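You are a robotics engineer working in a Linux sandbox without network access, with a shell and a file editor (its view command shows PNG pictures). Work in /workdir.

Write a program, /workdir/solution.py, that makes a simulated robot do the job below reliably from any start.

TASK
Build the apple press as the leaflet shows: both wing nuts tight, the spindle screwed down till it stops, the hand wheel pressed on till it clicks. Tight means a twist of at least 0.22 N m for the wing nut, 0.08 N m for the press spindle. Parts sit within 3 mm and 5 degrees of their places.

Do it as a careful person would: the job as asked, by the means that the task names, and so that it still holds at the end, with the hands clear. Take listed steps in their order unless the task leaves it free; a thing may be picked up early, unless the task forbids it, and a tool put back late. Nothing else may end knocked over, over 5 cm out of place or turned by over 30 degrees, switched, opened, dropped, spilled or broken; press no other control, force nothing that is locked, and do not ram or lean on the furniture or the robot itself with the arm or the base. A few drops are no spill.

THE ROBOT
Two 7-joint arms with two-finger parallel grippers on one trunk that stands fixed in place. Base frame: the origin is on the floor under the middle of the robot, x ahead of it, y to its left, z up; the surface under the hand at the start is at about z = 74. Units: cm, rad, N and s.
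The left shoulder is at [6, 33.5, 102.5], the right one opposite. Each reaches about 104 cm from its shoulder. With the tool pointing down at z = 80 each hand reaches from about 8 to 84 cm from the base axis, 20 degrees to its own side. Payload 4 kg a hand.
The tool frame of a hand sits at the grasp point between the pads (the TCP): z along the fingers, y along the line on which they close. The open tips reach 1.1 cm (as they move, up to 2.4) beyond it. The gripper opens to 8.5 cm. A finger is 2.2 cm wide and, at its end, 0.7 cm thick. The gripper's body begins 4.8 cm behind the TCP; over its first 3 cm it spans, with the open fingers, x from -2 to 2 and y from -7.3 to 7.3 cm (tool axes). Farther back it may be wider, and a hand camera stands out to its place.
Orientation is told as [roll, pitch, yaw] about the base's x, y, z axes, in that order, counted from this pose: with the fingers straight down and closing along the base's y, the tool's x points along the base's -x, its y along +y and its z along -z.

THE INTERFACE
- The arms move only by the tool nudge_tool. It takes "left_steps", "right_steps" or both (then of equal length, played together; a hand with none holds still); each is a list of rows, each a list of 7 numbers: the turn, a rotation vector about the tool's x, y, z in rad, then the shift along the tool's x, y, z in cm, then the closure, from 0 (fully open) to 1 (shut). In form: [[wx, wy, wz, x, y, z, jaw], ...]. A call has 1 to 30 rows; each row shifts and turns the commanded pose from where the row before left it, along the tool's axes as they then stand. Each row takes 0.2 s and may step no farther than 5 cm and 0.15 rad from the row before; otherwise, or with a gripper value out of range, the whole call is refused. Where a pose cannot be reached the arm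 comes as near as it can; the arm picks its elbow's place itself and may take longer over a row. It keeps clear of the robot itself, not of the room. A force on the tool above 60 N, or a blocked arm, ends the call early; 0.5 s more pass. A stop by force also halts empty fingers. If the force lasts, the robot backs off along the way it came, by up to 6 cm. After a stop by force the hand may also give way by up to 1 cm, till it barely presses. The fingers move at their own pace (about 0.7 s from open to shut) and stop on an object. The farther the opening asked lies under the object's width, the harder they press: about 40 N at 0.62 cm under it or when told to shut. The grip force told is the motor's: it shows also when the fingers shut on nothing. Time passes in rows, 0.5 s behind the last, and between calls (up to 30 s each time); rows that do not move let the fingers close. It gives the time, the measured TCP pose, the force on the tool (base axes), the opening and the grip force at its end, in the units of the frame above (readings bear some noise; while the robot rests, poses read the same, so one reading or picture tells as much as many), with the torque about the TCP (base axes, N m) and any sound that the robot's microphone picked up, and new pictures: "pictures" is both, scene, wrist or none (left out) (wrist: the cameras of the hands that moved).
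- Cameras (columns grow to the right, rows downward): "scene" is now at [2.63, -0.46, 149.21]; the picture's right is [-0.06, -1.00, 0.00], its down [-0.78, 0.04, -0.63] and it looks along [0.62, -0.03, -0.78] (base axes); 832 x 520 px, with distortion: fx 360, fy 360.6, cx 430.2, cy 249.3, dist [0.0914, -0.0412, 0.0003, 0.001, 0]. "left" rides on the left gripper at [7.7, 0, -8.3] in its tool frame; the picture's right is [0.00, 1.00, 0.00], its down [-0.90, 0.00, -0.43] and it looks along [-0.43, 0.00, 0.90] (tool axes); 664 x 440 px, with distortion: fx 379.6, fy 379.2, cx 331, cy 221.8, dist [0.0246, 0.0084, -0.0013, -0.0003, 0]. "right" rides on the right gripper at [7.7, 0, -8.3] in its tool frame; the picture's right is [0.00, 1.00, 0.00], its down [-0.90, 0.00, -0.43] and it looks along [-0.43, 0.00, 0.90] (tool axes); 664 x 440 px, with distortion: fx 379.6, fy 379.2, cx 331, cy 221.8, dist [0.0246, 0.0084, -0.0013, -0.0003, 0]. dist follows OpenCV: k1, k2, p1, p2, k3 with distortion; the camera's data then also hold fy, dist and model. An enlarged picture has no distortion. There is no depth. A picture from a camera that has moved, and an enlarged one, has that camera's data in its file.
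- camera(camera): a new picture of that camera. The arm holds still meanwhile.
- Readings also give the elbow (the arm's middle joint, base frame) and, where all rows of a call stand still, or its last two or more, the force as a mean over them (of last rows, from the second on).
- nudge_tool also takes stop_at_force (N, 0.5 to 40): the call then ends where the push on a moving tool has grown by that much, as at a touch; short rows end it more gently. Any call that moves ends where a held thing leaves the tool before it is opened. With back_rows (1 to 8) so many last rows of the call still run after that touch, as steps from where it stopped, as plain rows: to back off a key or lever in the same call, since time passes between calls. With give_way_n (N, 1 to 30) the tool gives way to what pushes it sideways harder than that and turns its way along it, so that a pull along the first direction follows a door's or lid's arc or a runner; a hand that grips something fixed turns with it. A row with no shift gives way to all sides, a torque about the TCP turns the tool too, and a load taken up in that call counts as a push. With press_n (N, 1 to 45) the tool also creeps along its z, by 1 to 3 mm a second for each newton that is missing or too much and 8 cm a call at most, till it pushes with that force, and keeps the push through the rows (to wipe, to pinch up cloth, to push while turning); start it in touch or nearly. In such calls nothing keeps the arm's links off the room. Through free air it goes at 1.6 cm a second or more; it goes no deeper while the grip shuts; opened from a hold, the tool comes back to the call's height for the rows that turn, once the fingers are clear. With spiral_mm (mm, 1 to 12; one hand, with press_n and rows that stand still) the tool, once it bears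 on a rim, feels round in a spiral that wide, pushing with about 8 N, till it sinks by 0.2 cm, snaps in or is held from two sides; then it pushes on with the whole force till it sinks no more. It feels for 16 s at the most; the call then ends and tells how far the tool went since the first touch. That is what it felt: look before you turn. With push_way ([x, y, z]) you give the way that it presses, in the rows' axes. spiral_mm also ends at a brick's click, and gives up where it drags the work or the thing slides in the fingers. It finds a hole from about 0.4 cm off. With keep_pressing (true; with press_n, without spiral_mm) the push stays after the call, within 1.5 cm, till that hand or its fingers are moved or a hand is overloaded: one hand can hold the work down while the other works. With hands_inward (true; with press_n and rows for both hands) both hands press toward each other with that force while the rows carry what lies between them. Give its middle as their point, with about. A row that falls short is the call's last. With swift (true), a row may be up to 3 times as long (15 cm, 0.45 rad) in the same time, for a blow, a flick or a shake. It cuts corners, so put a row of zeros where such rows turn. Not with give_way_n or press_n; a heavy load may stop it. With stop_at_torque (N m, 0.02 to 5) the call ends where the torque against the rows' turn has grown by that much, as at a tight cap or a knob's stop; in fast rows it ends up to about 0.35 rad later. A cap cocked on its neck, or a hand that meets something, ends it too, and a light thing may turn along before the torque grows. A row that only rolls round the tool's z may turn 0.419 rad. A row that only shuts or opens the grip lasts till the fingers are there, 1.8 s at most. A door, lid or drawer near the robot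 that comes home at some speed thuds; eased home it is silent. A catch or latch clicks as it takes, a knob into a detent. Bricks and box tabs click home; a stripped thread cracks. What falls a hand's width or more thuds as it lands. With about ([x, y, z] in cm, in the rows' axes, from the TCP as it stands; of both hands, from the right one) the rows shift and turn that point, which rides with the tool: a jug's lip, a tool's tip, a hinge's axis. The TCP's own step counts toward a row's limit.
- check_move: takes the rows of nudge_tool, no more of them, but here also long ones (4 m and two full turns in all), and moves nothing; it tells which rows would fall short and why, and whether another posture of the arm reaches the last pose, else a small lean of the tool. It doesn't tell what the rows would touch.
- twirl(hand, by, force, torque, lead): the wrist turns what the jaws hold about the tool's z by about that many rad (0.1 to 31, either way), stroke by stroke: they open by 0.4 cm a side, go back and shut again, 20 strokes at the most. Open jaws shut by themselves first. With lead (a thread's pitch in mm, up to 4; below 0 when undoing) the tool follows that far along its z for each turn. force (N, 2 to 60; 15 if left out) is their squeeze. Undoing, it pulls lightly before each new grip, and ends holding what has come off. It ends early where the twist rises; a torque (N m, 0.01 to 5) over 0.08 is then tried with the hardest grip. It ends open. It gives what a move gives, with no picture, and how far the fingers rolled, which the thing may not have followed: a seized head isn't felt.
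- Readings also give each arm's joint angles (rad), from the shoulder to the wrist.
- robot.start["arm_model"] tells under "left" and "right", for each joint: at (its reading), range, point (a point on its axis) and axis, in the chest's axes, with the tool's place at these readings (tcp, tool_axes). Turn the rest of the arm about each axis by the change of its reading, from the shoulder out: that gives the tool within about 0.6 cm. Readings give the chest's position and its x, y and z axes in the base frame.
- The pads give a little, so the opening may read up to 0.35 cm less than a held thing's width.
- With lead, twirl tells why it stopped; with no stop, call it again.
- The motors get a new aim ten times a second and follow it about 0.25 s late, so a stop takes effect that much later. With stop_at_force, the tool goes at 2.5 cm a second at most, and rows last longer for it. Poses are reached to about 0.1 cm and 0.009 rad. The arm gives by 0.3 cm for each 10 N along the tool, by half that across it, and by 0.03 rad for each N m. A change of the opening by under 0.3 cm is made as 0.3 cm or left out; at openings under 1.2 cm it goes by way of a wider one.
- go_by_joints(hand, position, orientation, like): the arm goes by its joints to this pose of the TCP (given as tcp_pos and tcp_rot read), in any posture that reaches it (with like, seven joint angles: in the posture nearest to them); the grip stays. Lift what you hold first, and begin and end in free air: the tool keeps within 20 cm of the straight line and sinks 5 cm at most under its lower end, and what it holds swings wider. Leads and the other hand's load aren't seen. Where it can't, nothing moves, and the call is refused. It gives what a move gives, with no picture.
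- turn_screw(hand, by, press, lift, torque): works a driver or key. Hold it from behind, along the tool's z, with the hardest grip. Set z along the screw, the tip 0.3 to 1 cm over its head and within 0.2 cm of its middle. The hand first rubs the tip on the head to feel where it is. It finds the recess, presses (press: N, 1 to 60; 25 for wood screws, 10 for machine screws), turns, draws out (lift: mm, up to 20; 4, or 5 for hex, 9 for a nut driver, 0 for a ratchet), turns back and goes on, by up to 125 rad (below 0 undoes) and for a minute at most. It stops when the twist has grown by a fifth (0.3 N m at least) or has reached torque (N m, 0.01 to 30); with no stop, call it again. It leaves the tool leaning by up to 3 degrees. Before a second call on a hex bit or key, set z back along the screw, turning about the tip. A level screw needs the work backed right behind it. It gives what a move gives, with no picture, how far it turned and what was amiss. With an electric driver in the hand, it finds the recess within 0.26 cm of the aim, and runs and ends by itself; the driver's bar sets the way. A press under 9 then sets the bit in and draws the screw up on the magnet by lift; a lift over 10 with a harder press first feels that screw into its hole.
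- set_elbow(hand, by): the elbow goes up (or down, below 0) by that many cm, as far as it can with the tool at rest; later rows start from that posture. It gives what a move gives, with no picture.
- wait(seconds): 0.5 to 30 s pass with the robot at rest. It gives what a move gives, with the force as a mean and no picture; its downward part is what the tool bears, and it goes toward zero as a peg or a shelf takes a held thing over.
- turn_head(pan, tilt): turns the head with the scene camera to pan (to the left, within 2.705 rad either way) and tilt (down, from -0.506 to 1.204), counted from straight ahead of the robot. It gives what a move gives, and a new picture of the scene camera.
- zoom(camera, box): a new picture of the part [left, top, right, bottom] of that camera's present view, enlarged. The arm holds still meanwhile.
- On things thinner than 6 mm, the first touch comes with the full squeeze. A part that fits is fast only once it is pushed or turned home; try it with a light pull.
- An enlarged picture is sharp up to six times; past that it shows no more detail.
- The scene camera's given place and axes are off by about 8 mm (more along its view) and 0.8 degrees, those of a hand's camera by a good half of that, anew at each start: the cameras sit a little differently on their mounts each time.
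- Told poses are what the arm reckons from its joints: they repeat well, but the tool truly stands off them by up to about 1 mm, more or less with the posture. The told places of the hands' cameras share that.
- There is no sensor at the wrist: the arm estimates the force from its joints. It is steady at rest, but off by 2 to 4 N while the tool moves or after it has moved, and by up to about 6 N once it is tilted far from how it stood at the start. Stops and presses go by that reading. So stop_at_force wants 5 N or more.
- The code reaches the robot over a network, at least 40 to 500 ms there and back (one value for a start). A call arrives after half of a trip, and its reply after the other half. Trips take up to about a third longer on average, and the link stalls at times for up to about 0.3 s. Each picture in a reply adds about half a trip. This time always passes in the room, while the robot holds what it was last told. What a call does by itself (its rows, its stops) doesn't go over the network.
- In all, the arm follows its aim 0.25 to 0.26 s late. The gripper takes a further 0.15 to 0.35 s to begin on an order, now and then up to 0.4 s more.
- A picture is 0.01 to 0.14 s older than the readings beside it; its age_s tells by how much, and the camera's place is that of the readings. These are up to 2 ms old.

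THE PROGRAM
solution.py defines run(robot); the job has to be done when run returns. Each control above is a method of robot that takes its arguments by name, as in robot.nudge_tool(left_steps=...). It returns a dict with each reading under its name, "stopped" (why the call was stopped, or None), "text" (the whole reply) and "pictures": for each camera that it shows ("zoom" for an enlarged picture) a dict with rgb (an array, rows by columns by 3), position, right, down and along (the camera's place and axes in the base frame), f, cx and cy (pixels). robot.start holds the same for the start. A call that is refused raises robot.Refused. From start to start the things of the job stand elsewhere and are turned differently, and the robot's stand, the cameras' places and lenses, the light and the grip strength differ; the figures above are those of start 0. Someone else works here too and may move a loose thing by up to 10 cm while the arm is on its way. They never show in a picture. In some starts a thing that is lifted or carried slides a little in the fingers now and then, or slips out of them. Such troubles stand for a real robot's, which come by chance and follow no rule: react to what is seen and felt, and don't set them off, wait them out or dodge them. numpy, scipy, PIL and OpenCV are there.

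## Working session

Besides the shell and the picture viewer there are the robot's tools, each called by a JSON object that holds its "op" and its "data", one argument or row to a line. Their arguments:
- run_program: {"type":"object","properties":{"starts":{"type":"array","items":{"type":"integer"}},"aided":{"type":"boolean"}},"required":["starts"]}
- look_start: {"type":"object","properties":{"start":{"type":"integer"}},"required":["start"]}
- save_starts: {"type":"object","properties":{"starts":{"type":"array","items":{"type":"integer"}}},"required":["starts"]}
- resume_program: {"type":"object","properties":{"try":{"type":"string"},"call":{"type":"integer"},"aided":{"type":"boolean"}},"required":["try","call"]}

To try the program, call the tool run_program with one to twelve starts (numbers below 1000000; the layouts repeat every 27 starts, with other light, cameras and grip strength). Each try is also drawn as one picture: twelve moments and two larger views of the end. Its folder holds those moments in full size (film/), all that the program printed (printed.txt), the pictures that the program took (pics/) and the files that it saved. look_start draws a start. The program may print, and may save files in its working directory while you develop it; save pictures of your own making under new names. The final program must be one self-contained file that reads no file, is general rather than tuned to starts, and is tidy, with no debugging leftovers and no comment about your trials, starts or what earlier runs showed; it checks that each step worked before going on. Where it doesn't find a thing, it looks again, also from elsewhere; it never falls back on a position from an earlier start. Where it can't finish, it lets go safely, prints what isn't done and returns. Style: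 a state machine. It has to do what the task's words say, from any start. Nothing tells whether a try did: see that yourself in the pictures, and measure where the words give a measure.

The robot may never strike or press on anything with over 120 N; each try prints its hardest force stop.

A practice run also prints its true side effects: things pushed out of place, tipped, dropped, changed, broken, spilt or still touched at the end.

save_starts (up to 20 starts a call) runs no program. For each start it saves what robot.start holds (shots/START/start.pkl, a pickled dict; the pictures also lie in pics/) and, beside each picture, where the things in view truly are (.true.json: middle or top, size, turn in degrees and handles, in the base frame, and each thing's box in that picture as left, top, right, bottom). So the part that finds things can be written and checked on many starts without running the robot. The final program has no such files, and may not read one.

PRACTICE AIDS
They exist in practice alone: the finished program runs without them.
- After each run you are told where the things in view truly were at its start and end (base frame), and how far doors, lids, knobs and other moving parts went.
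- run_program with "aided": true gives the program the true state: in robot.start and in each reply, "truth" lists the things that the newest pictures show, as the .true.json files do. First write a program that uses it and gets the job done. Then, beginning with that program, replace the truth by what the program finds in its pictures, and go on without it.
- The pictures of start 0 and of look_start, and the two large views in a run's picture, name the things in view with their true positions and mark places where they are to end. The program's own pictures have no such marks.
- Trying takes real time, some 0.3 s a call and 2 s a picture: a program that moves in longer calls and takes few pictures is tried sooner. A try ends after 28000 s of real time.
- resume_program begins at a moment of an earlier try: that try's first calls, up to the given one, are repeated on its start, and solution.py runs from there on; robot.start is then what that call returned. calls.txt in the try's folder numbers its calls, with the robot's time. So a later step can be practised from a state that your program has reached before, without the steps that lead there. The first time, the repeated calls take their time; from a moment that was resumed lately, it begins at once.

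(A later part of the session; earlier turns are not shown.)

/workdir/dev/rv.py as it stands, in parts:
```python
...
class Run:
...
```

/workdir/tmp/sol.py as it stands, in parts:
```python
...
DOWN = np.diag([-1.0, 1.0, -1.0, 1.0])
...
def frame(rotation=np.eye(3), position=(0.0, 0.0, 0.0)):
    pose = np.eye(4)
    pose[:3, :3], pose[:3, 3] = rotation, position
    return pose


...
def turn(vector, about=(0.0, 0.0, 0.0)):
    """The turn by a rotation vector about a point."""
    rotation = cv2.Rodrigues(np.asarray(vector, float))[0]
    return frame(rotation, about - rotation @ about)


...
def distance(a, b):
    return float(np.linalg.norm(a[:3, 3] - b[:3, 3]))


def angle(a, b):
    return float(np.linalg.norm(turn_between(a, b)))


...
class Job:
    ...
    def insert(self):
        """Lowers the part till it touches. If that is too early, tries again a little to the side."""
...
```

```bash
cd /workdir; cat src/85_job.py
```

```text
# -------------------------------------------------------------------------------- the job

Step = namedtuple('Step', 'part mate offset spins rise entry fasten', defaults=[None])
IN_PAN = flat(0, 0, DECK, pi)
BEAM_TOP = SHOULDER + BEAM_THICKNESS


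def first(results):
    return next(filter(None, results), None)


def slot(number):
    return IN_PAN @ turn(Z * number * pi / 5) @ shift((SLOT_RADIUS, 0, SLOT_FLOOR))


# Each part starts rise above its place on the base, and is in once it is less than entry above it.
STEPS = (Step('cup', 'base', shift(SEAT), 24, 1.4, 0.3),
         Step('pan', 'base', IN_PAN, 1, 2.4, 0.7),
         *[Step('stave', 'pan', slot(number), 2, 2.6, 1.15) for number in (5, 3, 7, 4, 6, 2, 8, 1, 9, 0)],
         Step('hoop', 'pan', lifted(IN_PAN, 8.0), 24, 2.3, 0.9),
         Step('plate', 'hoop', lifted(IN_PAN, GRATE), 24, 8.7, 0.9),
         Step('beam', 'base', shift(Z * SHOULDER), 2, 4.3, 0.9),
         *[Step('nut', 'beam', shift((*at, LEAD_IN)), 24, 1.4, 0.35, 'reach_nut') for at in POSTS],
         Step('spindle', 'beam', shift(Z * ENTERED), 24, 3.6, 0.9, 'reach_spindle'),
         Step('wheel', 'spindle', shift(Z * (SCREWED + COLLAR + WHEEL_TRAVEL)), 24, 1.7, 0.5, 'press_wheel'))
HOPS = [radius * heading(bearing) for radius, count in ((0, 1), (0.13, 5), (0.27, 9)) for bearing in fan(count)]
TOUCH = 8.0
FORK_GAP, FORK_HEIGHT, FORK_PLAY, HOVER = 1.95, 0.9, 0.5, 2.0
NUT_TWIST, SPINDLE_TWIST = 0.55, 0.35
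PATIENCE = 7


class Job:
    """The state machine: each state is a method that returns the next state."""

    def __init__(self, robot):
        self.robot, self.bench = robot, Bench(robot)
        self.number, self.setbacks, self.surveys, self.strokes = 0, 0, 0, 0
        self.hand = self.thing = self.seated = self.plan = self.way_back = self.trouble = self.stroke = None
        self.clicked, self.state = False, self.prepare

    def run(self):
        while self.state:
            try:
                self.state = self.state()
            except (Trouble, self.robot.Refused) as trouble:
                self.trouble, self.state = trouble, self.recover

    # getting to know the table

    def prepare(self):
        """Parks the hands, and finds how their cameras sit."""
        for hand in self.bench.hands:
            if hand.pose[2, 3] < TABLE + 36:
                hand.slide(lifted(hand.aim, TABLE + 36 - hand.pose[2, 3]), 3.0)
        for hand in self.bench.hands:
            if not hand.swing(hand.parking()):
                self.bench.park(hand)
            for _ in range(3):
                if hand.calibrate():
                    break
                hand.slide(shift((4, -hand.sign * 6, 0)) @ hand.aim)
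        return self.survey

    def survey(self):
        """Looks over the whole table for the things that are not known or lost."""
        bench = self.bench
        chart = Chart(bench.survey(3.0 * (self.surveys % 3)), (36, -72), (104, 72), 0.25)
        self.surveys += 1
        for thing in bench.things:
            if thing.lost:
                bench.refind(chart, thing)
        for kind in KINDS.values():
            while len(bench.named(kind.name)) < kind.count and kind.name != 'stave':
                pose = bench.find(chart, kind)
                if pose is None:
                    break
                bench.things.append(Thing(kind, pose))
                if kind.name == 'rack':
                    rack = bench.things[-1]
                    bench.things += [Thing(KINDS['stave'], pose @ pocket, rack) for pocket in POCKETS]
        if self.surveys < 3 and any(len(bench.named(kind.name)) < kind.count for kind in KINDS.values()):
            return self.survey
        if bench.hull is None and bench.things:
            bench.hull = cv2.convexHull(np.vstack([thing.skin()[:, :2] for thing in bench.things]).astype(np.float32))
        return self.choose

    def search(self):
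        """Looks round the place of the thing in doubt, and over the whole table if it is not there."""
        bench, thing = self.bench, self.thing
        x, y = thing.skin().mean(0)[:2]
        views = bench.overlook(bench.hands[int(y < 0)], [(x - 9, y - 9), (x - 9, y + 9), (x + 7, y + 7), (x + 7, y - 7)])
        chart = Chart(views, (x - 20, y - 20), (x + 20, y + 20), 0.2)
        for suspect in filter(None, (thing.carrier, thing)):
            suspect.lost = True
            if views:
                bench.refind(chart, suspect)
        return self.survey if thing.lost else self.choose

    # choosing what to do

    def choose(self):
        self.plan = self.hand = None
        if self.number == len(STEPS):
            return self.finish
        step = STEPS[self.number]
        if self.seated and self.seated.built and not self.seated.lost:
            self.thing, self.strokes = self.seated, 0
            return getattr(self, step.fasten)
        if not self.bench.named('base') or not self.loose(step.part):
            raise Trouble(f'the base or the {step.part} was not found')
        self.plan = self.plan_errand() or self.plan_step()
        if not self.plan:
            raise Trouble(f'the {step.part} cannot be brought to its place')
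        self.hand, self.thing = self.plan.hand, self.plan.thing
        return self.approach

    def loose(self, name):
        return [thing for thing in self.bench.named(name) if not thing.built and not thing.lost]

    def goal(self, step):
        base, mates = self.bench.named('base')[0], self.bench.named(step.mate)
        return Goal(base, step.offset @ spins(step.spins), step.rise, step.entry, mates[0] if mates else None, True)

    def stages(self, thing):
        """Yields places where a part can be put down, to be taken again in another way."""
        bench = self.bench
        if thing.name == 'stave':
            rack, later = bench.named('rack')[0], [step.offset for step in STEPS[self.number + 1:] if step.part == 'stave']
            for anchor, offsets, mate in ((bench.named('base')[0], later, bench.named('pan')[0]), (rack, POCKETS, rack)):
                free = [offset @ spins(2) for offset in offsets
                        if all(distance(other.pose, anchor.pose @ offset @ twin) > 1
                               for other in bench.named('stave') for twin in (np.eye(4), END_FOR_END))]
                yield Goal(anchor, np.reshape(free, (-1, 4, 4)), 2.6, 1.15, mate)
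        for rest in thing.kind.rests[:2 if thing.name == 'cup' else 1]:
            yield Goal(bench, bench.free_places(thing, rest), 1.5, 0.8)

    def plan_step(self):
        """The cheapest plan for the present step. A part that is already at the press goes first."""
        bench, step, plan = self.bench, STEPS[self.number], None
        goal, loose = self.goal(step), self.loose(step.part)
        loose = ([thing for thing in loose if thing.carrier is goal.anchor]
                 or [thing for thing in loose if not thing.carrier] or loose)
        for thing in loose:
            plan = plan_direct(bench.hands, thing, goal, bench.obstacles(thing), plan.cost if plan else np.inf) or plan
        if plan and plan.cost < DETOUR + 2:
            return plan
        loose.sort(key=lambda thing: self.ease(thing, bench.obstacles(thing)))
        for thing in loose[:3]:
            obstacles, limit = bench.obstacles(thing), plan.cost if plan else np.inf
            plan = first(plan_detour(bench.hands, thing, stage, goal, obstacles, obstacles, limit)
                         for stage in self.stages(thing)) or plan
        return plan or first(plan_direct(bench.hands, loose[0], stage, bench.obstacles(loose[0]))
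                             for stage in self.stages(loose[0]) if len(stage.offsets))

    def ease(self, thing, obstacles):
        return takes(options(self.bench.hands, thing.kind, True), thing, obstacles).cheapest()[0]

    def plan_errand(self):
        """A plan to fetch a part early, where the growing press would be in the way of it later."""
        bench = self.bench
        base, ghosts = bench.named('base')[0], []
        for step in STEPS[self.number:]:
            for thing in self.loose(step.part) if step.fasten and step is not STEPS[self.number] else ():
                if not thing.reachable:
                    later = Obstacles(bench.solids(thing) + ghosts)
                    thing.reachable = self.ease(thing, later) < DETOUR
                    plan = None if thing.reachable else plan_detour(
                        bench.hands, thing, next(self.stages(thing)), self.goal(step), bench.obstacles(thing), later)
                    if plan:
                        return plan
            ghosts += KINDS[step.part].shape.placed(base.pose @ step.offset)
        return None

    # moving a part

    def approach(self):
        """Looks at the part from near by."""
        bench, hand, thing, grip = self.bench, self.hand, self.thing, self.plan.grip
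        hand.opening = grip.width + grip.spare
        bench.send(hand, bench.vantage(hand, thing.pose @ grip.tool))
        if thing.carrier:
            freedoms = spreads((0.15, 0.15, 0.03), (0.008, 0.008, 0.02))
        else:
            freedoms = spreads((0.3, 0.3, 0.03), (0, 0, 0.06 * (len(twins_at(thing.kind, thing.pose)) < 3)))
        planned, thing.pose = thing.pose, bench.confirm([hand.view(grown(thing.skin(), 1.0))], thing, freedoms)
        cramped = hand.room(thing.pose @ grip.tool, hand.opening, bench.obstacles(thing)) < 0
        return self.choose if cramped and distance(planned, thing.pose) > 0.2 else self.grasp

    def grasp(self):
        bench, hand, thing, grip = self.bench, self.hand, self.thing, self.plan.grip
        tool = thing.pose @ grip.tool
        bench.go(hand, backed(tool, BACK_OFF))
        if not hand.follow(line(hand.aim, tool, 0.3), stop_at_force=TOUCH):
            raise Trouble(f'the hand met something on its way to the {thing.name}', thing)
        last_look = bench.match([hand.view(grown(thing.skin(), 1.0))], thing, spreads((0.07, 0.07, 0.05), (0, 0, 0.01)))
        if last_look.count > 30 and last_look.support < 0.2:
            raise Trouble(f'the {thing.name} is not between the fingers', thing)
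        hand.open_to(grip.width - 1.0)
        if abs(hand.gap - grip.width + 0.05) > 0.3:
            raise Trouble(f'the fingers missed the {thing.name}', thing)
        anchor = thing.carrier or bench
        self.way_back = Goal(anchor, [inverse(anchor.pose) @ thing.pose], thing.rise, 1.0)
        hand.load, hand.in_hand, hand.held_gap, thing.carrier = thing, inverse(grip.tool), hand.gap, None
        if not hand.slide(lifted(hand.aim, thing.rise), 0.4):
            raise Trouble(f'the {thing.name} did not come up')
        return self.carry

    def seat(self):
        """Where the hand has to be for its load to be at the goal."""
        return self.plan.goal.anchor.pose @ self.plan.offset @ inverse(self.hand.in_hand)

    def carry(self):
        self.bench.go(self.hand, lifted(self.seat(), self.plan.goal.rise))
        if not self.hand.holds():
            raise Trouble(f'the {self.thing.name} has left the fingers')
        return self.align

    def align(self):
        """Sees how the part sits in the fingers and where its mate is, and lines the two up."""
        bench, hand, thing, goal = self.bench, self.hand, self.thing, self.plan.goal
        views = [hand.view(grown(thing.skin(), 1.5))]
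        closing = hand.pose[:3, 1]
        axes = frame(np.c_[unit(np.cross(closing, Z)), closing, Z])
        sway = (0.025, 0.025, 0.06) if hypot(*self.plan.grip.tool[:2, 3]) > 4 else (0.008, 0.025, 0.008)
        match = bench.match(views, thing, pivoted(spreads((0.1, 0.06, 0.2), sway, axes), thing.pose, apply(hand.pose, Z * 1.8)))
        if match.support > 0.45 and thing.name != 'stave':
            hand.in_hand, thing.pose = inverse(hand.pose) @ match.pose, match.pose
        if goal.mate:
            match = bench.match(views, goal.mate, spreads((0.1, 0.1, 0), (0, 0, 0)))
            if match.support > 0.55 and match.count > 20:
                bench.relocate(goal.anchor, match.pose @ inverse(goal.mate.pose))
        hand.slide(lifted(self.seat(), goal.rise), 0.3)
        return self.insert

    def insert(self):
        """Lowers the part till it touches. If that is too early, tries again a little to the side."""
        hand, seat, drop = self.hand, self.seat(), self.plan.grip.drop
        for hop in HOPS:
            if hop.any():
                hand.follow([lifted(hand.aim, 0.3), shift(hop) @ lifted(seat, hand.pose[2, 3] - seat[2, 3] + 0.3)])
            hand.follow(line(hand.aim, shift(hop) @ lifted(seat, drop or -1.1), 0.15), stop_at_force=TOUCH)
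            height = hand.pose[2, 3] - seat[2, 3]
            if not hand.holds():
                raise Trouble(f'the {self.thing.name} has left the fingers')
            if height < -0.8:
                raise Trouble(f'the {self.thing.name} did not touch down')
            if height < self.plan.goal.entry:
                return self.release
        raise Trouble(f'the {self.thing.name} does not go in')

    def release(self):
        hand, thing, (_, _, _, grip, goal, offset, _) = self.hand, self.thing, self.plan
        hand.open_to(grip.width + grip.spare)
        hand.load, thing.pose = None, goal.anchor.pose @ offset
        thing.carrier, thing.rise = None if goal.anchor is self.bench else goal.anchor, max(goal.rise, LIFT)
        hand.slide(backed(hand.aim, BACK_OFF), 0.6)
        return self.inspect

    def inspect(self):
        """Looks whether the part is where it should be. If it is not, it will be taken again."""
        bench, hand, thing, goal = self.bench, self.hand, self.thing, self.plan.goal
        views = [hand.view(grown(thing.skin(), 1.5))]
        bench.go(hand, bench.vantage(hand, backed(hand.aim, -BACK_OFF)))
        views.append(hand.view(grown(thing.skin(), 1.5)))
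        if not thing.carrier:
            thing.pose = bench.confirm(views, thing, spreads((0.3, 0.3, 0.03), (0, 0, 0.1)))
            return self.choose
        seen = bench.confirm(views, thing, spreads((0.12, 0.12, 0.2), (0.025, 0.025, 0.02)))
        if not goal.final or not self.fits(thing, seen):
            thing.pose = seen
            if goal.final:
                raise Trouble(f'the {thing.name} does not sit right')
            return self.choose
        thing.built = True
        if not STEPS[self.number].fasten:
            return self.advance
        thing.pose, self.seated = shift(seen[:3, 3] - thing.pose[:3, 3]) @ thing.pose, thing
        return self.choose

    def fits(self, thing, seen):
        """Tells whether a part is near enough to the pose that it should have."""
        middle = thing.shape.skin.mean(0)
        off, tilt = apply(seen, middle) - apply(thing.pose, middle), np.linalg.norm(seen[:3, 2] - thing.pose[:3, 2])
        if STEPS[self.number].fasten:
            return hypot(*off[:2]) < 0.4 and tilt < 0.2
        return hypot(*off[:2]) < 0.3 and abs(off[2]) < 0.3 and tilt < 0.07

    def advance(self):
        self.number, self.setbacks, self.seated = self.number + 1, 0, None
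        return self.choose

    # fastening

    def height(self):
        """How far the part in work is above the foot of the base."""
        return self.thing.pose[2, 3] - self.bench.named('base')[0].pose[2, 3]

    def count_stroke(self, most):
        self.strokes += 1
        if self.strokes > most:
            raise Trouble(f'the {self.thing.name} does not come to a stop')

    def comes_tight(self, step, idle, twist):
        """Turns on in small steps, and tells whether the twist at rest grows by as much as asked."""
        for _ in range(10):
            tight = self.hand.twist() - idle > twist
            self.hand.follow([step @ self.hand.aim])
            if tight:
                return True
        return False

    def reach_nut(self):
        self.hand, pose = plan_pointing(self.bench.hands, apply(self.thing.pose, Z * FORK_HEIGHT), FORK_GAP, HOVER)
        self.hand.opening = FORK_GAP
        self.bench.send(self.hand, pose)
        return self.turn_nut

    def turn_nut(self):
        """One stroke, with the fingers as a fork to either side of the wings."""
        bench, hand, nut = self.bench, self.hand, self.thing
        self.count_stroke(22)
        views = []
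        for turns in (fan(4, pi), (0.0,)):
            views.append(hand.view(grown(nut.skin(), 1.0)))
            spread = 0.06 if self.strokes > 1 else 0.15
            nut.pose = bench.confirm(views, nut, spreads((spread, spread, 0.06), (0, 0, 0.15)), turns)
            start = wrap(hand.wound() + yaw_of(hand.aim) - yaw_of(nut.pose) + 0.9, pi) - 0.9
            hand.roll(start - hand.wound(), 0.35)
        fork = shift(apply(nut.pose, Z * FORK_HEIGHT) - apply(hand.aim, Z * tip(FORK_GAP))) @ hand.aim
        if not hand.follow([lifted(fork, HOVER), *line(lifted(fork, HOVER), fork, 0.4)], stop_at_force=TOUCH):
            raise Trouble('the fingers did not get round the nut')
        idle, tight = hand.twist(), False
        if not hand.roll(1.85 - start, 0.15 if self.height() > BEAM_TOP + 0.2 else 0.08, stop_at_torque=0.45):
            tight = self.comes_tight(turn(hand.aim[:3, 2] * 0.05, hand.aim[:3, 3]), idle, NUT_TWIST)
        turned = max(hand.wound() - start - FORK_PLAY, 0.0)
        nut.pose = lifted(nut.pose, -NUT_PITCH * turned / (2 * pi)) @ turn(-Z * turned)
        hand.roll(-0.2, 0.1)
        hand.slide(lifted(hand.aim, HOVER), 0.7)
        if tight and self.height() > BEAM_TOP + 0.3:
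            raise Trouble('the nut has jammed above the beam')
        return self.advance if tight else self.turn_nut

    def reach_spindle(self):
        bench, spindle = self.bench, self.thing
        self.hand, tool = plan_strokes(bench.hands, spindle, bench.obstacles(spindle))
        self.hand.opening, self.stroke = KNURL_WIDTH + 1.0, inverse(spindle.pose) @ tool
        bench.send(self.hand, backed(tool, BACK_OFF))
        spindle.pose = bench.confirm([self.hand.view(grown(spindle.skin(), 1.0))], spindle, spreads((0.1, 0.1, 0.15), (0, 0, 0)))
        if not self.hand.follow(line(self.hand.aim, spindle.pose @ self.stroke, 0.3), stop_at_force=TOUCH):
            raise Trouble('the fingers did not get round the spindle')
        return self.turn_spindle

    def turn_spindle(self):
        """One stroke, with the knurl between the fingers."""
        bench, hand, spindle = self.bench, self.hand, self.thing
        self.count_stroke(42)

        def tool(turned, sunk=0.0):
            return lifted(spindle.pose, -sunk) @ turn(Z * (STROKE / 2 - turned)) @ self.stroke

        views = [hand.view(grown(spindle.skin(), 1.0))]
        hand.follow([tool(turned) for turned in np.linspace(angle(hand.aim, tool(0)), 0, 14)])
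        views.append(hand.view(grown(spindle.skin(), 1.0)))
        spindle.pose = bench.confirm(views, spindle, spreads((0.04, 0.04, 0.06), (0, 0, 0)))
        hand.follow([tool(0)])
        hand.open_to(KNURL_WIDTH - 1.0)
        idle, begin = hand.torque[2], hand.pose
        way = [tool(turned, (SPINDLE_PITCH + 0.2) * turned / (2 * pi)) for turned in np.linspace(0, STROKE, 17)[1:]]
        tight = (not hand.follow(way, stop_at_torque=SPINDLE_TWIST)
                 and self.comes_tight(turn(-Z * 0.03, spindle.pose[:3, 3]), idle, SPINDLE_TWIST))
        spindle.pose = lifted(spindle.pose, -SPINDLE_PITCH * angle(begin, hand.pose) / (2 * pi))
        hand.open_to(KNURL_WIDTH + 1.0)
        if not tight:
            return self.turn_spindle
        hand.slide(backed(hand.aim, BACK_OFF), 0.6)
        if self.height() > SCREWED + 0.35:
            raise Trouble('the spindle has jammed above the plate')
        return self.advance

    def press_wheel(self):
        """Pushes on the hub with the closed finger tips, harder and harder, till it clicks."""
        bench, wheel = self.bench, self.thing
        hand, pose = plan_pointing(bench.hands, apply(wheel.pose, Z * HUB), 0.0, HOVER)
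        self.hand, hand.opening = hand, 0.0
        out = pose[:3, 2] * (1, 1, 0)
        pose = shift(unit(out) * min(0.7, 10 * hypot(*out[:2]))) @ pose @ turn(Z * pi / 2)
        bench.send(hand, pose)
        if hand.follow(line(pose, lifted(pose, -HOVER - 0.5), 0.15), stop_at_force=TOUCH):
            raise Trouble('the fingers did not meet the wheel', wheel)
        loose = hand.pose[2, 3]
        for force in (15, 25, 35, 45, 45):
            hand.follow([hand.aim] * 8, press_n=force, push_way=(-hand.aim[2, :3]).tolist())
            self.clicked = self.clicked or any(sound in hand.text for sound in ('snap', 'click'))
            if self.clicked:
                break
        note('   pressed', hand.pose[2, 3] - loose)
        hand.slide(pose, 0.5)
        hand.open_to(FULL_GAP / 2)
        wheel.pose = bench.confirm([hand.view(grown(wheel.skin(), 1.0))], wheel, spreads((0.05, 0.05, 0.2), (0, 0, 0)))
        if not self.clicked or self.height() > SCREWED + COLLAR + WHEEL_TRAVEL:
            raise Trouble('the wheel has not gone home')
        return self.advance

    # when something goes wrong, and at the end

    def recover(self):
        """Puts back what is held, gets the hand clear, and looks for what is in doubt."""
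        hand, doubt = self.hand, getattr(self.trouble, 'doubt', None)
        self.setbacks += 1
        if self.plan:
            self.thing.shunned.append(self.plan.option)
        if hand and hand.holds() and self.plan.goal is not self.way_back:
            hand.slide(lifted(hand.aim, max(lifted(self.seat(), self.plan.goal.rise)[2, 3] - hand.aim[2, 3], 0)), 0.5)
            self.plan = self.plan._replace(goal=self.way_back, offset=self.way_back.offsets[0])
            return self.carry
        if hand and hand.load:
            if hand.holds():
                hand.follow(line(hand.aim, lifted(hand.aim, TABLE - hand.load.skin()[:, 2].min() - 0.5), 0.3), stop_at_force=TOUCH)
            doubt, hand.load = hand.load, None
            doubt.pose = lifted(doubt.pose, TABLE - doubt.skin()[:, 2].min())
        if hand and self.setbacks <= PATIENCE + 1:
            self.withdraw(hand)
        if self.setbacks > PATIENCE:
            return self.finish
        if doubt and not doubt.seen:
            self.bench.decoys.append(doubt.pose)
        self.plan, self.thing = None, doubt
        return self.search if doubt else self.choose if hand else self.survey

    def withdraw(self, hand):
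        if self.plan:
            hand.open_to(self.plan.grip.width + self.plan.grip.spare)
        if hand.room(hand.aim, hand.opening, self.bench.obstacles()) < 1.0:
            hand.slide(backed(hand.aim, BACK_OFF), 0.6)

    def finish(self):
        for hand in self.bench.hands:
            with contextlib.suppress(Trouble, self.robot.Refused):
                self.bench.park(hand)
        if self.number < len(STEPS):
            undone = ', '.join(dict.fromkeys(step.part for step in STEPS[self.number:]))
            print(f'Not done: {undone}. Last trouble: {self.trouble}.')
        else:
            print('The apple press is built.')
        return None


def run(robot):
    Job(robot).run()
```

```bash
cd /workdir; cat dev/hook.py dev/rv.py dev/brief.py build.py; cat tmp/m.py tmp/sub.py; ls runs | tail -12
```

```text
# ---- dev hook (not part of the final program)
import pickle as _pk, traceback as _tb, time as _tm, os as _os, base64 as _b64, zlib as _zl, types as _ty
_LOG=open('log.txt','w'); _REC=[]; _STATE={'clock':0,'n':0,'truth':None,'stop':None}; _os.makedirs('dbg',exist_ok=True)
_G=globals()
def note(*a):
    with np.printoptions(precision=3,suppress=True,linewidth=200):
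        print('[%d %.0f]'%(_STATE['n'],_STATE['clock']),*[('%.3f'%x if isinstance(x,float) else x) for x in a],file=_LOG,flush=True)
class _Proxy:
    def __init__(s,r): s._r=r; s.start=r.start; s.Refused=r.Refused
    def __getattr__(s,name):
        f=getattr(s._r,name)
        def call(**k):
            _STATE['n']+=1
            if len(_REC)>_G.get('_MOST',1500): raise RuntimeError('too many calls')
            try: r=f(**k)
            except s.Refused as e:
                _REC.append((name,k,('refused',str(e)))); note('REFUSED',name,e); raise
            _STATE['clock']=r.get('clock',_STATE['clock']); _STATE['truth']=r.get('truth',_STATE['truth'])
            q=dict(r); q['pictures']={c:{**p,'rgb':None} for c,p in r.get('pictures',{}).items()}
            _REC.append((name,k,q))
            extra=[l for l in r['text'].split('\n') if l and not l.startswith(('clock','left_','right_','chest','head pan','every row','truth','picture','hardest press','stops so far')) and 'joints allow' not in l]
            if r['stopped'] or (extra and name not in('zoom','camera')):
                h='left' if 'left_steps' in k or k.get('hand')=='left' else 'right'
                note('  <%s>'%name,'|'.join(extra).replace('the force on the tool changed by as much as was asked','FORCE').replace("; the commanded pose now lies on the row's line, as far along as the tool got",'')[:300],'F',np.array(r.get(h+'_contact_force',0)),'T',np.array(r.get(h+'_torque',0)))
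            return r
        return call
def _named():
    d={}
    for k,kind in KINDS.items():
        d[id(kind)]=('kind',k); d[id(kind.shape)]=('shape',k)
        for i,r in enumerate(kind.rests): d[id(r)]=('rest',k,i)
    for i,s in enumerate(STEPS): d[id(s)]=('step',i)
    return d
def _freeze(o,memo,named):
    if id(o) in named: return ('@named',named[id(o)])
    if isinstance(o,_Proxy): return ('@robot',)
    if isinstance(o,_ty.MethodType): return ('@method',_freeze(o.__self__,memo,named),o.__name__)
    if isinstance(o,tuple) and hasattr(o,'_fields'): return ('@nt',type(o).__name__,{k:_freeze(v,memo,named) for k,v in o._asdict().items()})
    if type(o) in (list,tuple,set): return ('@'+type(o).__name__,[_freeze(v,memo,named) for v in o])
    if isinstance(o,dict): return ('@dict',type(o).__name__,[(_freeze(k,memo,named),_freeze(v,memo,named)) for k,v in o.items()])
    if isinstance(o,Exception): return ('@trouble',str(o),_freeze(getattr(o,'doubt',None),memo,named))
    if _G.get(type(o).__name__) is type(o) and hasattr(o,'__dict__'):
        if type(o).__name__ in('View','Chart'): return None
        if id(o) not in memo: memo[id(o)]=None; memo[id(o)]=(type(o).__name__,{k:_freeze(v,memo,named) for k,v in o.__dict__.items()})
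        return ('@obj',id(o))
    return o
def _thaw(f,memo,live,robot):
    if not isinstance(f,tuple): return f
    t=lambda x:_thaw(x,memo,live,robot); k=f[0]
    if k=='@named':
        n=f[1]; return STEPS[n[1]] if n[0]=='step' else KINDS[n[1]] if n[0]=='kind' else KINDS[n[1]].shape if n[0]=='shape' else KINDS[n[1]].rests[n[2]]
    if k=='@robot': return robot
    if k=='@trouble': return Trouble(f[1],t(f[2]))
    if k=='@method': return getattr(t(f[1]),f[2])
    if k=='@nt':
        c=_G[f[1]]; return c(**{a:t(b) for a,b in f[2].items() if a in c._fields})
    if k in('@list','@tuple','@set'): return {'@list':list,'@tuple':tuple,'@set':set}[k](t(v) for v in f[1])
    if k=='@dict': return (dict if f[1]=='dict' else _G[f[1]])({t(a):t(b) for a,b in f[2]})
    if f[1] not in live:
        c,d=memo[f[1]]; live[f[1]]=o=object.__new__(_G[c]); o.__dict__.update({a:t(b) for a,b in d.items()})
    return live[f[1]]
_vinit=View.__init__
def _view_init(s,picture,*a,**k): _vinit(s,picture,*a,**k); s.rgb=picture['rgb']; s.n=_STATE['n']
View.__init__=_view_init
def _delta(a,b): return 'd',(b[:3,3]-a[:3,3]),'deg',np.degrees(turn_between(a,b)).round(1)
_match=Bench.match
def _dev_match(s,views,thing,freedoms,pose=None):
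    m=_match(s,views,thing,freedoms,pose); note('   match',thing.name,'sup %.2f n %d'%(m.support,m.count),*_delta(thing.pose if pose is None else pose,m.pose))
    for v in views:
        if not hasattr(v,'dbg'): v.dbg=v.rgb.copy(); v.best={}
        if v.best.get(id(thing),-1)>m.support: continue
        if id(thing) in v.best: v.dbg=v.rgb.copy()
        v.best[id(thing)]=m.support
        for u in v.project(v.outline(thing.shape,m.pose,s.solids(thing))[0]): cv2.circle(v.dbg,(int(u[0]*16),int(u[1]*16)),12,(0,255,255) if not thing.built and thing.name!='base' else (0,255,0),-1,cv2.LINE_AA,4)
        cv2.imwrite('dbg/%04d.jpg'%v.n,v.dbg[...,::-1])
    return m
Bench.match=_dev_match
_find=Bench.find
def _dev_find(s,chart,kind,*a,**k):
    t=_find(s,chart,kind,*a,**k); note('   find',kind.name,None if t is None else (t[:3,3],round(np.degrees(yaw_of(t))),t[2,:3])); return t
Bench.find=_dev_find
def _lean(T): return round(np.degrees(acos(min(1,-T[2,2]))))
_twist=Hand.twist
def _dev_twist(s): t=_twist(s); note('     twist',float(t),'F',s.force,'sq',s.squeeze,'q6 %.2f q7 %.2f'%(s.joints[5],s.wound())); return t
Hand.twist=_dev_twist
def _wrap_state(name):
    f=getattr(Job,name)
    def g(s):
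        memo={}; top=_freeze(s,memo,_named()); _pk.dump((top,memo,_STATE['n'],name),open('dbg/%04d_%s.snap'%(_STATE['n'],name),'wb'))
        p=getattr(s,'plan',None); t=_tm.process_time()
        if name=='approach': note('== PLAN',getattr(s,'number',None),p.thing.name,p.thing.pose[:3,3],p.hand.side,'w %.1f cost %.1f'%(p.grip.width,p.cost),'lean',_lean(p.thing.pose@p.grip.tool),_lean(p.goal.anchor.pose@p.offset@p.grip.tool),'' if p.goal.final else 'STAGE')
        if name in('search','survey','recover','finish'): note('>>',name)
        if _STATE['stop'] and _STATE['stop'](s,name): note('dev stop'); return None
        nominal=p and p.thing.pose
        try: r=f(s)
        except Trouble as e: note('!! TROUBLE in',name,':',e); raise
        extra=()
        if p and name=='grasp': extra=('gap',p.hand.gap,'sq',p.hand.squeeze,'F',p.hand.force)
        if p and name=='insert': extra=_delta(p.goal.anchor.pose@p.offset,p.thing.pose)
        if name.startswith('reach'): extra=(s.hand.side,'lean',_lean(s.hand.aim))
        if name.startswith(('turn','press')): extra=(s.strokes,'at',apply(inverse(s.bench.named('base')[0].pose),s.thing.pose[:3,3]))
        if p and name=='inspect' and _STATE['truth']:
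            c=apply(p.thing.pose,(p.thing.shape.skin.min(0)+p.thing.shape.skin.max(0))/2); q=min(_STATE['truth'],key=lambda q:np.linalg.norm(q['centre']-c)); note('   truth',q['name'],q['centre']-c,q['yaw'],'tilt',q['tilt'],q['foot_top_z'])
        if extra or _tm.process_time()-t>8: note('  ',name,*extra,'cpu %.0f'%(_tm.process_time()-t))
        return r
    g.__name__=name; setattr(Job,name,g)
for _n in ('prepare','survey','choose','approach','grasp','carry','align','insert','reach_nut','turn_nut','reach_spindle','turn_spindle','press_wheel','advance','release','inspect','search','recover','check','finish'):
    if hasattr(Job,_n): _wrap_state(_n)
if '_STOP' in _G: _STATE['stop']=_STOP
_run=run
def run(robot):
    try:
        P=_Proxy(robot)
        if '_SNAP' in _G:
            cands=[]
            for z in _SNAP:
                top,memo,n,name=_pk.loads(_zl.decompress(_b64.b64decode(z))); job=_thaw(top,memo,{},P); job.state=getattr(job,name)
                cands.append((sum(np.linalg.norm(h.pose[:3,3]-robot.start[h.side+'_tcp_pos']) for h in job.bench.hands if h.side+'_tcp_pos' in robot.start),n,job))
            e,_STATE['n'],job=min(cands,key=lambda c:c[0]); note('resume, off',e)
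            _G.get('_resume',lambda j:j.run())(job)
        else: _run(P)
    except Exception as e: note(_tb.format_exc() if not isinstance(e,Trouble) else 'END'); print('DEV CRASH',repr(e)[:200])
    finally:
        note('cpu',_tm.process_time()); st=dict(robot.start); st['pictures']={}
        _pk.dump((st,_REC),open('rec.pkl','wb'))
"""Views of a run: R=Run('011_start10'); R.view(n); R.job(n)"""
from sv import *
import sol,os,types
from PIL import Image
_h=open('/workdir/dev/hook.py').read(); _G=sol.__dict__; _ty=types
exec(_h[_h.index('def _thaw'):_h.index('_vinit=')])
class Run:
    def __init__(s,name):
        s.d=glob.glob(f'/workdir/runs/{name}*')[0]; s.start,s.rec=pickle.load(open(s.d+'/rec.pkl','rb'))
        s.snaps=sorted(glob.glob(s.d+'/dbg/*.snap'),key=lambda f:(int(os.path.basename(f)[:4]),os.path.getmtime(f))); s.n0=int(open(s.d+'/log.txt').readline()[1:].split()[0]) if 'resume' in open(s.d+'/log.txt').readline() else 0
        fs=sorted(glob.glob(s.d+'/pics/*.png'),key=lambda f:int(os.path.basename(f).split('_')[0])); ns=[s.n0+1+i for i,c in enumerate(s.rec) if c[0] in('zoom','camera')]
        s.pics=dict(zip(ns[::-1],fs[::-1]))
    def job(s,n,name=''):
        f=(s.snaps[:1]+[f for f in s.snaps if int(os.path.basename(f)[:4])<=n and name in os.path.basename(f)])[-1]; top,memo,_,_=pickle.load(open(f,'rb')); return _thaw(top,memo,{},None)
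    def call(s,n): return s.rec[n-1-s.n0]
    def hand(s,n,side=None):
        name,k,r=s.call(n); side=side or k.get('camera') or k.get('hand') or ('left' if 'left_steps' in k else 'right')
        while side+'_tcp_rot' not in r: n-=1; r=s.call(n)[2] if n>s.n0 else s.start
        j=s.job(max(n,36)); h=j.bench.hands[side=='right']; h.load=None; h.read(r); return h
    def view(s,n):
        name,k,r=s.call(n); p=dict(list(r['pictures'].values())[0]); h=s.hand(n)
        p['rgb']=np.array(Image.open(s.pics[n]).convert('RGB'))
        v=View(p,h.correction,h.solids(),h.ground); v.rgb=p['rgb']; v.hand=h; return v
def show(ims,cols=2,scale=1.0): print('shown'); montage(ims,'/workdir/tmp/a.png',cols,None,scale)
def states(R,name,kind=None):
    for f in R.snaps:
        if '_'+name in f:
            n=int(os.path.basename(f)[:4]); j=R.job(n,name)
            if j.plan and (kind is None or j.plan.thing.name in kind): yield n,j
def centre(th,T): return apply(T,(th.shape.skin.min(0)+th.shape.skin.max(0))/2)
def truth(R,n,c):
    t=R.call(n)[2].get('truth'); return t and min(t,key=lambda q:np.linalg.norm(q['centre']-c))
import sys,glob,re
# one line per move; python3 dev/brief.py NNN[_startS] [from call] [to call]
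lo,hi=[int(a) for a in sys.argv[2:4]]+[0,10**6][len(sys.argv[2:4]):]
for d in sorted(glob.glob('/workdir/runs/%s*'%sys.argv[1])):
    print('#',d.split('/')[-1]); line=''; best={}
    for l in open(d+'/log.txt'):
        l=re.sub(' +',' ',l.strip()).replace('[ ','[').replace(' ]',']'); l=re.sub(r'(\d\.\d\d)\d',r'\1',l); n=l.split(']')[0][1:].split(' ')[0]; t=l.split('] ',1)[-1]
        if n.isdigit() and not lo<=int(n)<=hi: continue
        if t.startswith('== PLAN'): print(line); w=t.split(); line='%s %s%s %s'%(n,w[3][:3],'*' if 'STAGE' in t else '',[x for x in w if x in('left','right')][0][0].upper())+'/'.join(t.split('lean ')[1].split()[:2]); fast=0
        elif t.startswith('match'):
            w=t.split()
            if not globals().get('fast'): line+=' %s%s'%(w[1][0],w[3][1:])
        elif t.startswith('reach'): fast=1; line+=' {'+' '.join(t.split()[1:4])+'}'
        elif t.startswith('turn'): line+=' %.2f'%float(t.split(']')[0].split()[-1])
        elif t.startswith('twist') or t.startswith('<nudge_tool> hardest press'): pass
        elif t.startswith('truth'): line+=' T'+t[t.index('['):t.index(']')+1]+'t'+t.split('tilt ')[1].split()[0]
        elif t.startswith('insert d'): line+=' i%.2f'%float(t.split(']')[0].split()[-1])
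        elif t.startswith(('find','grasp','insert','survey','cpu','choose','END','>> recover')) or 'FORCE' in t and 'heard' not in t: pass
        elif 'torque' in t: line+=' tq'
        else: line+=' |'+n+' '+t.replace('; the commanded pose is now the measured one','')[:130]
    print(line)
"""python3 build.py [dev files...] [X.snap] [--lib|--final] -> solution.py (dev hook unless --final); tmp/sol.py for import"""
import sys,glob,base64,zlib
args=[a for a in sys.argv[1:] if not a.startswith('--')]
src=''.join(open(f).read() for f in sorted(glob.glob('/workdir/src/*.py')))
open('/workdir/tmp/sol.py','w').write(src)
def piece(f): return '_SNAP=globals().get("_SNAP",[])+[%r]\n'%base64.b64encode(zlib.compress(open(f,'rb').read())) if f.endswith('.snap') else open(f).read()
if '--lib' not in sys.argv:
    out=src if '--final' in sys.argv else src+''.join('\n\n'+piece(f) for f in args)+'\n\n'+open('/workdir/dev/hook.py').read()
    open('/workdir/solution.py','w').write(out)
"""m.py run:n[,n..] ...  -> montage of dbg overlays"""
import sys,cv2,glob; sys.path.insert(0,'/workdir')
from montage import montage
import os
ims=[]; args=sys.argv[1:]; cols=3; sc=0.7
for a in args:
    if a.startswith('-c'): cols=int(a[2:]); continue
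    if a.startswith('-s'): sc=float(a[2:]); continue
    r,ns=a.split(':'); d=glob.glob('/workdir/runs/%s'%r)[0]
    for n in ns.split(','):
        f=sorted(glob.glob(d+'/dbg/*.jpg')); g=[x for x in f if int(os.path.basename(x)[:4])<=int(n)][-1]; ims.append(cv2.imread(g)[...,::-1].copy())
if os.path.exists('/workdir/tmp/a.png'): os.remove('/workdir/tmp/a.png')
montage(ims,'/workdir/tmp/a.png',cols,None,sc)
def sub(p,*pairs):
    p='/workdir/'+(p if '/' in p else 'src/'+p); s=open(p).read()
    for a,b in pairs:
        assert a in s,(p,a); s=s.replace(a,b)
    open(p,'w').write(s)
def cut(p,start,end,new):
    """replace from start (inclusive) up to end (exclusive; None = EOF)"""
    p='/workdir/'+(p if '/' in p else 'src/'+p); s=open(p).read(); a=s.index(start); b=s.index(end,a+1) if end else len(s)
    open(p,'w').write(s[:a]+new+s[b:])
020_start12
020_start23
020_start25
020_start5
021_start0
021_start11
021_start13
021_start2
021_start3
021_start6
021_start8
021_start9
```

```bash
cd /workdir; sed -n '100,104p' runs/021_start0/calls.txt | cut -c1-600; cat tmp/t4.py; cat tmp/t5.py; cat tmp/t6.py; cat tmp/t13.py; python3 dev/brief.py 021_start0 | cut -c1-400
```

```text
100 186.7 s nudge_tool
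101 188.7 s nudge_tool
102 190.3 s nudge_tool
103 191.2 s nudge_tool
104 193.5 s nudge_tool
import sys; sys.path.insert(0,'/workdir/dev')
from rv import *
R=Run(sys.argv[1]); side=sys.argv[2]; lo,hi=int(sys.argv[3]),int(sys.argv[4]); L=Limb(side,R.start)
if len(sys.argv)>5: print(np.array(R.start['arm_model'][side]['range']).T)
last=None
for n in range(lo,hi):
    name,k,r=R.call(n)
    if not isinstance(r,dict) or not (side+'_steps' in k or k.get('hand')==side): continue
    q=np.array(r[side+'_joint angles'])
    if last is not None and np.abs(q-last).max()<0.2 and not r['stopped']: continue
    last=q; T=frame(Rotation.from_euler('xyz',r[side+'_tcp_rot']).as_matrix(),r[side+'_tcp_pos'])@DOWN
    print(n,len(k.get(side+'_steps',[])),T[:3,3].round(),'el',np.round(r[side+'_elbow']),'q',q.round(1),'want',L.postures(T)[0][0].round(1),'S' if r['stopped'] else '')
import sys; sys.path.insert(0,'/workdir/dev')
from rv import *
for name in sys.argv[1:]:
  R=Run(name); print('#',name)
  ns=[int(os.path.basename(f)[:4]) for f in R.snaps if 'turn_spindle' in f]; allns=sorted({int(os.path.basename(f)[:4]) for f in R.snaps})
  for n0 in ns:
    n1=[n for n in allns if n>n0][0]; out=[]; j=R.job(n0,'turn_spindle'); sp=j.thing.pose[:3,3]; stopped=False
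    for n in range(n0+5,n1+1):
        nm,k,r=R.call(n)
        if nm!='nudge_tool': continue
        s='left' if 'left_steps' in k else 'right'; rows=np.array(k[s+'_steps']); F=np.array(r[s+'_contact_force']); T=np.array(r[s+'_torque']); P=np.array(r[s+'_tcp_pos'])
        tz=T[2]+np.cross((P-sp)/100,F)[2]
        if 'stop_at_torque' in k: out.append('[%s %.2f F%.0f,%.0f,%.0f]'%(r['stopped'][:14] if r['stopped'] else '',tz,*F)); stopped=bool(r['stopped'])
        elif np.abs(rows[:,:6]).max()<1e-6: out.append('%s%.2f'%('o' if rows[0,6]<0.6 else '',tz))
    if stopped or n0 in ns[:2]: print(n0,' '.join(out))
import sys; sys.path.insert(0,'/workdir/dev')
from rv import *
for name in sys.argv[1:]:
  R=Run(name); print('#',name)
  ns=[int(os.path.basename(f)[:4]) for f in R.snaps if 'press_wheel' in f]; allns=sorted({int(os.path.basename(f)[:4]) for f in R.snaps})
  for n0 in ns[:2]:
    n1=[n for n in allns if n>n0][0]; j=R.job(n0,'press_wheel'); w=j.thing.pose[:3,3]; out=['wheel %.2f'%(w[2]-74)]
    for n in range(n0+1,n1+1):
        nm,k,r=R.call(n)
        if nm!='nudge_tool' or not ('stop_at_force' in k or 'press_n' in k): continue
        s='left' if 'left_steps' in k else 'right'; h=R.hand(n,s); t=apply(h.pose,Z*tip(0))
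        out.append('[%s tip %s F %s %s]'%(k.get('press_n',''),(t-w*(1,1,0)-74*Z).round(2),h.force.round(),'snap' if 'snap' in r['text'] else 'S' if r['stopped'] else ''))
    print(n0,' '.join(out))
import sys; sys.path.insert(0,'/workdir/dev')
from rv import *
for d in sorted(glob.glob('/workdir/runs/01[1-4]_*')+glob.glob('/workdir/runs/02*')):
  if not os.path.exists(d+'/rec.pkl'): continue
  st,rec=pickle.load(open(d+'/rec.pkl','rb')); log=open(d+'/log.txt').read().split('\n'); ev=[]
  grips=0
  for i,(nm,k,r) in enumerate(rec):
    if nm=='nudge_tool' and isinstance(r,dict) and 'left the tool' in r['text']:
        s='left' if 'left_steps' in k else 'right'
        if rec[i-1][0]!='nudge_tool' or rec[i-1][2][s+'_grip_force']<15 or abs(k[s+'_steps'][0][6]-(1-1.95/8.5))<1e-3: continue
        j=i
        while rec[j-1][0]=='nudge_tool' and rec[j-1][2][s+'_grip_force']>15: j-=1
        p0=np.array(rec[j][2][s+'_tcp_pos']); pl=[l for l in log if 'PLAN' in l and int(l[1:].split()[0])<=i]
        print(os.path.basename(d),i+1,'pick#%d'%len(pl),pl[-1].split()[5],'moved',np.array(r[s+'_tcp_pos'])-p0,'after %.1f s'%(r['clock']-rec[j][2]['clock']),'clock',r['clock'],r['stopped'][:18],'prev',np.array(rec[i-1][2][s+'_tcp_pos'])-p0,'gap',rec[i-1][2][s+'_finger_gap'],r[s+'_finger_gap'])
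# 021_start0
 |15 >> survey
32 nut* L20/20 n.75 n.75 n.82 i-0.00 n.74 T[0.02 0.16 -0.08]t90
53 cup R0/0 c.98 c.98 c.93 b.73 i0.03 c.83 T[-0.03 -0.07 0.]t0
74 pan R15/15 p.94 p.90 p.88 b.82 i0.10 p.90 T[-0.06 -0.07 0.]t0
94 sta R40/40 s.95 s.92 s.60 p.87 i-0.03 s.88 T[-0.11 -0.26 0.]t0
113 sta R12/12 s.94 s.95 s.69 p.74 i0.04 s.83 T[-0.21 0.01 0.]t0
133 sta L12/12 s.94 s.94 s.84 p.85 i0.09 s.76 T[-0.28 0.13 0.]t0
153 sta R15/15 s.72 s.94 s.85 p.71 i-0.11 s.92 T[-0.16 -0.20 0.]t0
174 sta L15/15 s.85 s.97 s.53 p.74 i0.23 s.89 T[-0.12 0.24 0.]t0
195 sta L18/18 s.98 s.98 s.57 p.82 i0.12 s.64 T[-0.37 0.08 0.]t0
214 sta L12/12 s.92 s.89 s.76 p.84 i-0.04 s.54 T[-0.28 -0.05 0.]t1
234 sta L12/12 s.96 s.96 |243 <nudge_tool> heard: thud|stopped in row 9 (left hand): the held thing left the tool F [-1.3 0.4 -1.4] T [-0.04 -0.02 0.15] |243 !! TROUBLE in carry : the left hand was stopped on its way |244 >> search s.06
252 sta* L7/8 s.60 s.64 s.81 i0.14 s.60 T[-0.06 -0.05 -0.08]t90
271 sta R58/32 s.81 s.86 s.68 p.57 i0.76 s.86 T[0.16 -0.13 0.]t0
294 sta L4/4 s.96 s.91 s.69 p.72 i0.06 s.90 T[-0.09 -0.15 0.]t0
313 sta L12/12 s.92 s.91 s.55 p.77 i-0.09 s.77 T[0.06 0.35 0.]t0
332 hoo L15/15 h.95 h.97 h.88 p.67 i0.01 h.89 T[0.03 0.3 0.]t0
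352 pla L22/22 p.88 p.81 p.82 h.62 i-0.06 p.51 T[0.05 0.02 -0.05]t0
374 bea R28/28 b.00 b.00 b.86 b.56 |426 !! TROUBLE in insert : the beam does not go in b.89 i-0.02 b.00 T[-0.16 -0.26 -0.00]t0
438 bea L46/46 b.99 b.98 b.94 b.83 i0.09 b.90 T[-0.00 0.39 0.05]t0
460 nut R24/66 n.87 n.89 n.90 b.78 i0.15 n.90 T[-0.15 -0.11 0.01]t0 {right lean 0} 21.21 21.12 21.10 21.08 20.97 20.92 20.85 20.77 20.75 20.68 20.58 20.43 tq |606 <nudge_tool> stopped in row 2 (right hand): the held thing left the tool F [-1.1 -0.9 -0.2] T [0.16 -0.26 0.01] |616 <nudge_tool> stopped in row 1 (right hand): the held thing left the tool F [-0.1 1.4 -1.7] T [-0.01 -0.02 0.07] 20.44 tq
634 nut R24/66 n.78 n.77 n.84 b.00 i0.02 n.81 T[-0.11 -10.23 -2.69]t0 {left lean 4} 21.13 |670 !! TROUBLE in turn_nut : the nut is not seen where it should be |671 >> search {left lean 4} 21.05 20.90 20.92 20.75 20.75 20.71 20.68 20.60 20.53 20.47 20.44 |789 <nudge_tool> stopped in row 4 (left hand): the held thing left the tool F [-1. 2.2 1.2] T [0.2 0.06 0.65] |793 <nudge_tool> stopped in row 1 
824 spi R58/25 s.65 s.68 s.68 b.85 i0.11 s.75 T[-0.06 -0.23 -2.78]t0 s.75 {right lean 22} 17.69 17.60 17.54 17.52 17.46 17.40 17.35 17.31 17.24 17.25 17.20 17.17 17.12 17.09 17.07 17.03 16.98 16.94 16.88 16.85 16.79 16.75 16.73 tq 16.67
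1023 whe R22/22 w.00 w.72 w.81 s.54 i-0.09 w.98 T[-0.08 -0.07 -6.04]t0 |1048 <nudge_tool> heard: snap F [-7.4 -2.9 35.] T [-0.01 -0.03 -0.03] |1048 pressed -0.11 w.64 |1051 press_wheel 0 at [-0.02 -0.25 24.66] cpu 0 |1051 >> finish
```

```bash
cd /workdir; cat > tmp/t14.py <<'E'
import sys; sys.path.insert(0,'/workdir/dev')
from rv import *
res={}
for name in ('021_start0','021_start8'):
  R=Run(name); last={}
  for nm,k,r in R.rec:
    if not isinstance(r,dict): continue
    for s in ('left','right'):
        if s+'_tcp_rot' not in r: continue
        T=frame(Rotation.from_euler('xyz',r[s+'_tcp_rot']).as_matrix(),r[s+'_tcp_pos'])@DOWN
        if nm=='nudge_tool' and s+'_steps' in k and not r['stopped'] and len(k)==1 and s in last and len(k[s+'_steps'])>=12:
            rows=np.array(k[s+'_steps'])
            for dr,ds in ((9,9),(9,2),(2,2),(3,2),(4,2),(3,3)):
                P=last[s]
                for w in rows: P=P@frame(turn(w[:3].round(dr))[:3,:3],w[3:6].round(ds))
                res.setdefault((dr,ds),[]).append((distance(P,T),angle(P,T)))
        last[s]=T
for k,v in res.items(): v=np.array(v); print(k,len(v),np.median(v,0).round(4),np.percentile(v,90,axis=0).round(4))
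E
python3 tmp/t14.py
```

```text
(9, 9) 133 [0.118 0.005] [0.254 0.009]
(9, 2) 133 [0.113 0.005] [0.251 0.009]
(2, 2) 133 [0.351 0.057] [1.477 0.073]
(3, 2) 133 [0.11  0.006] [0.279 0.011]
(4, 2) 133 [0.11  0.005] [0.25  0.009]
(3, 3) 133 [0.117 0.006] [0.284 0.011]
```

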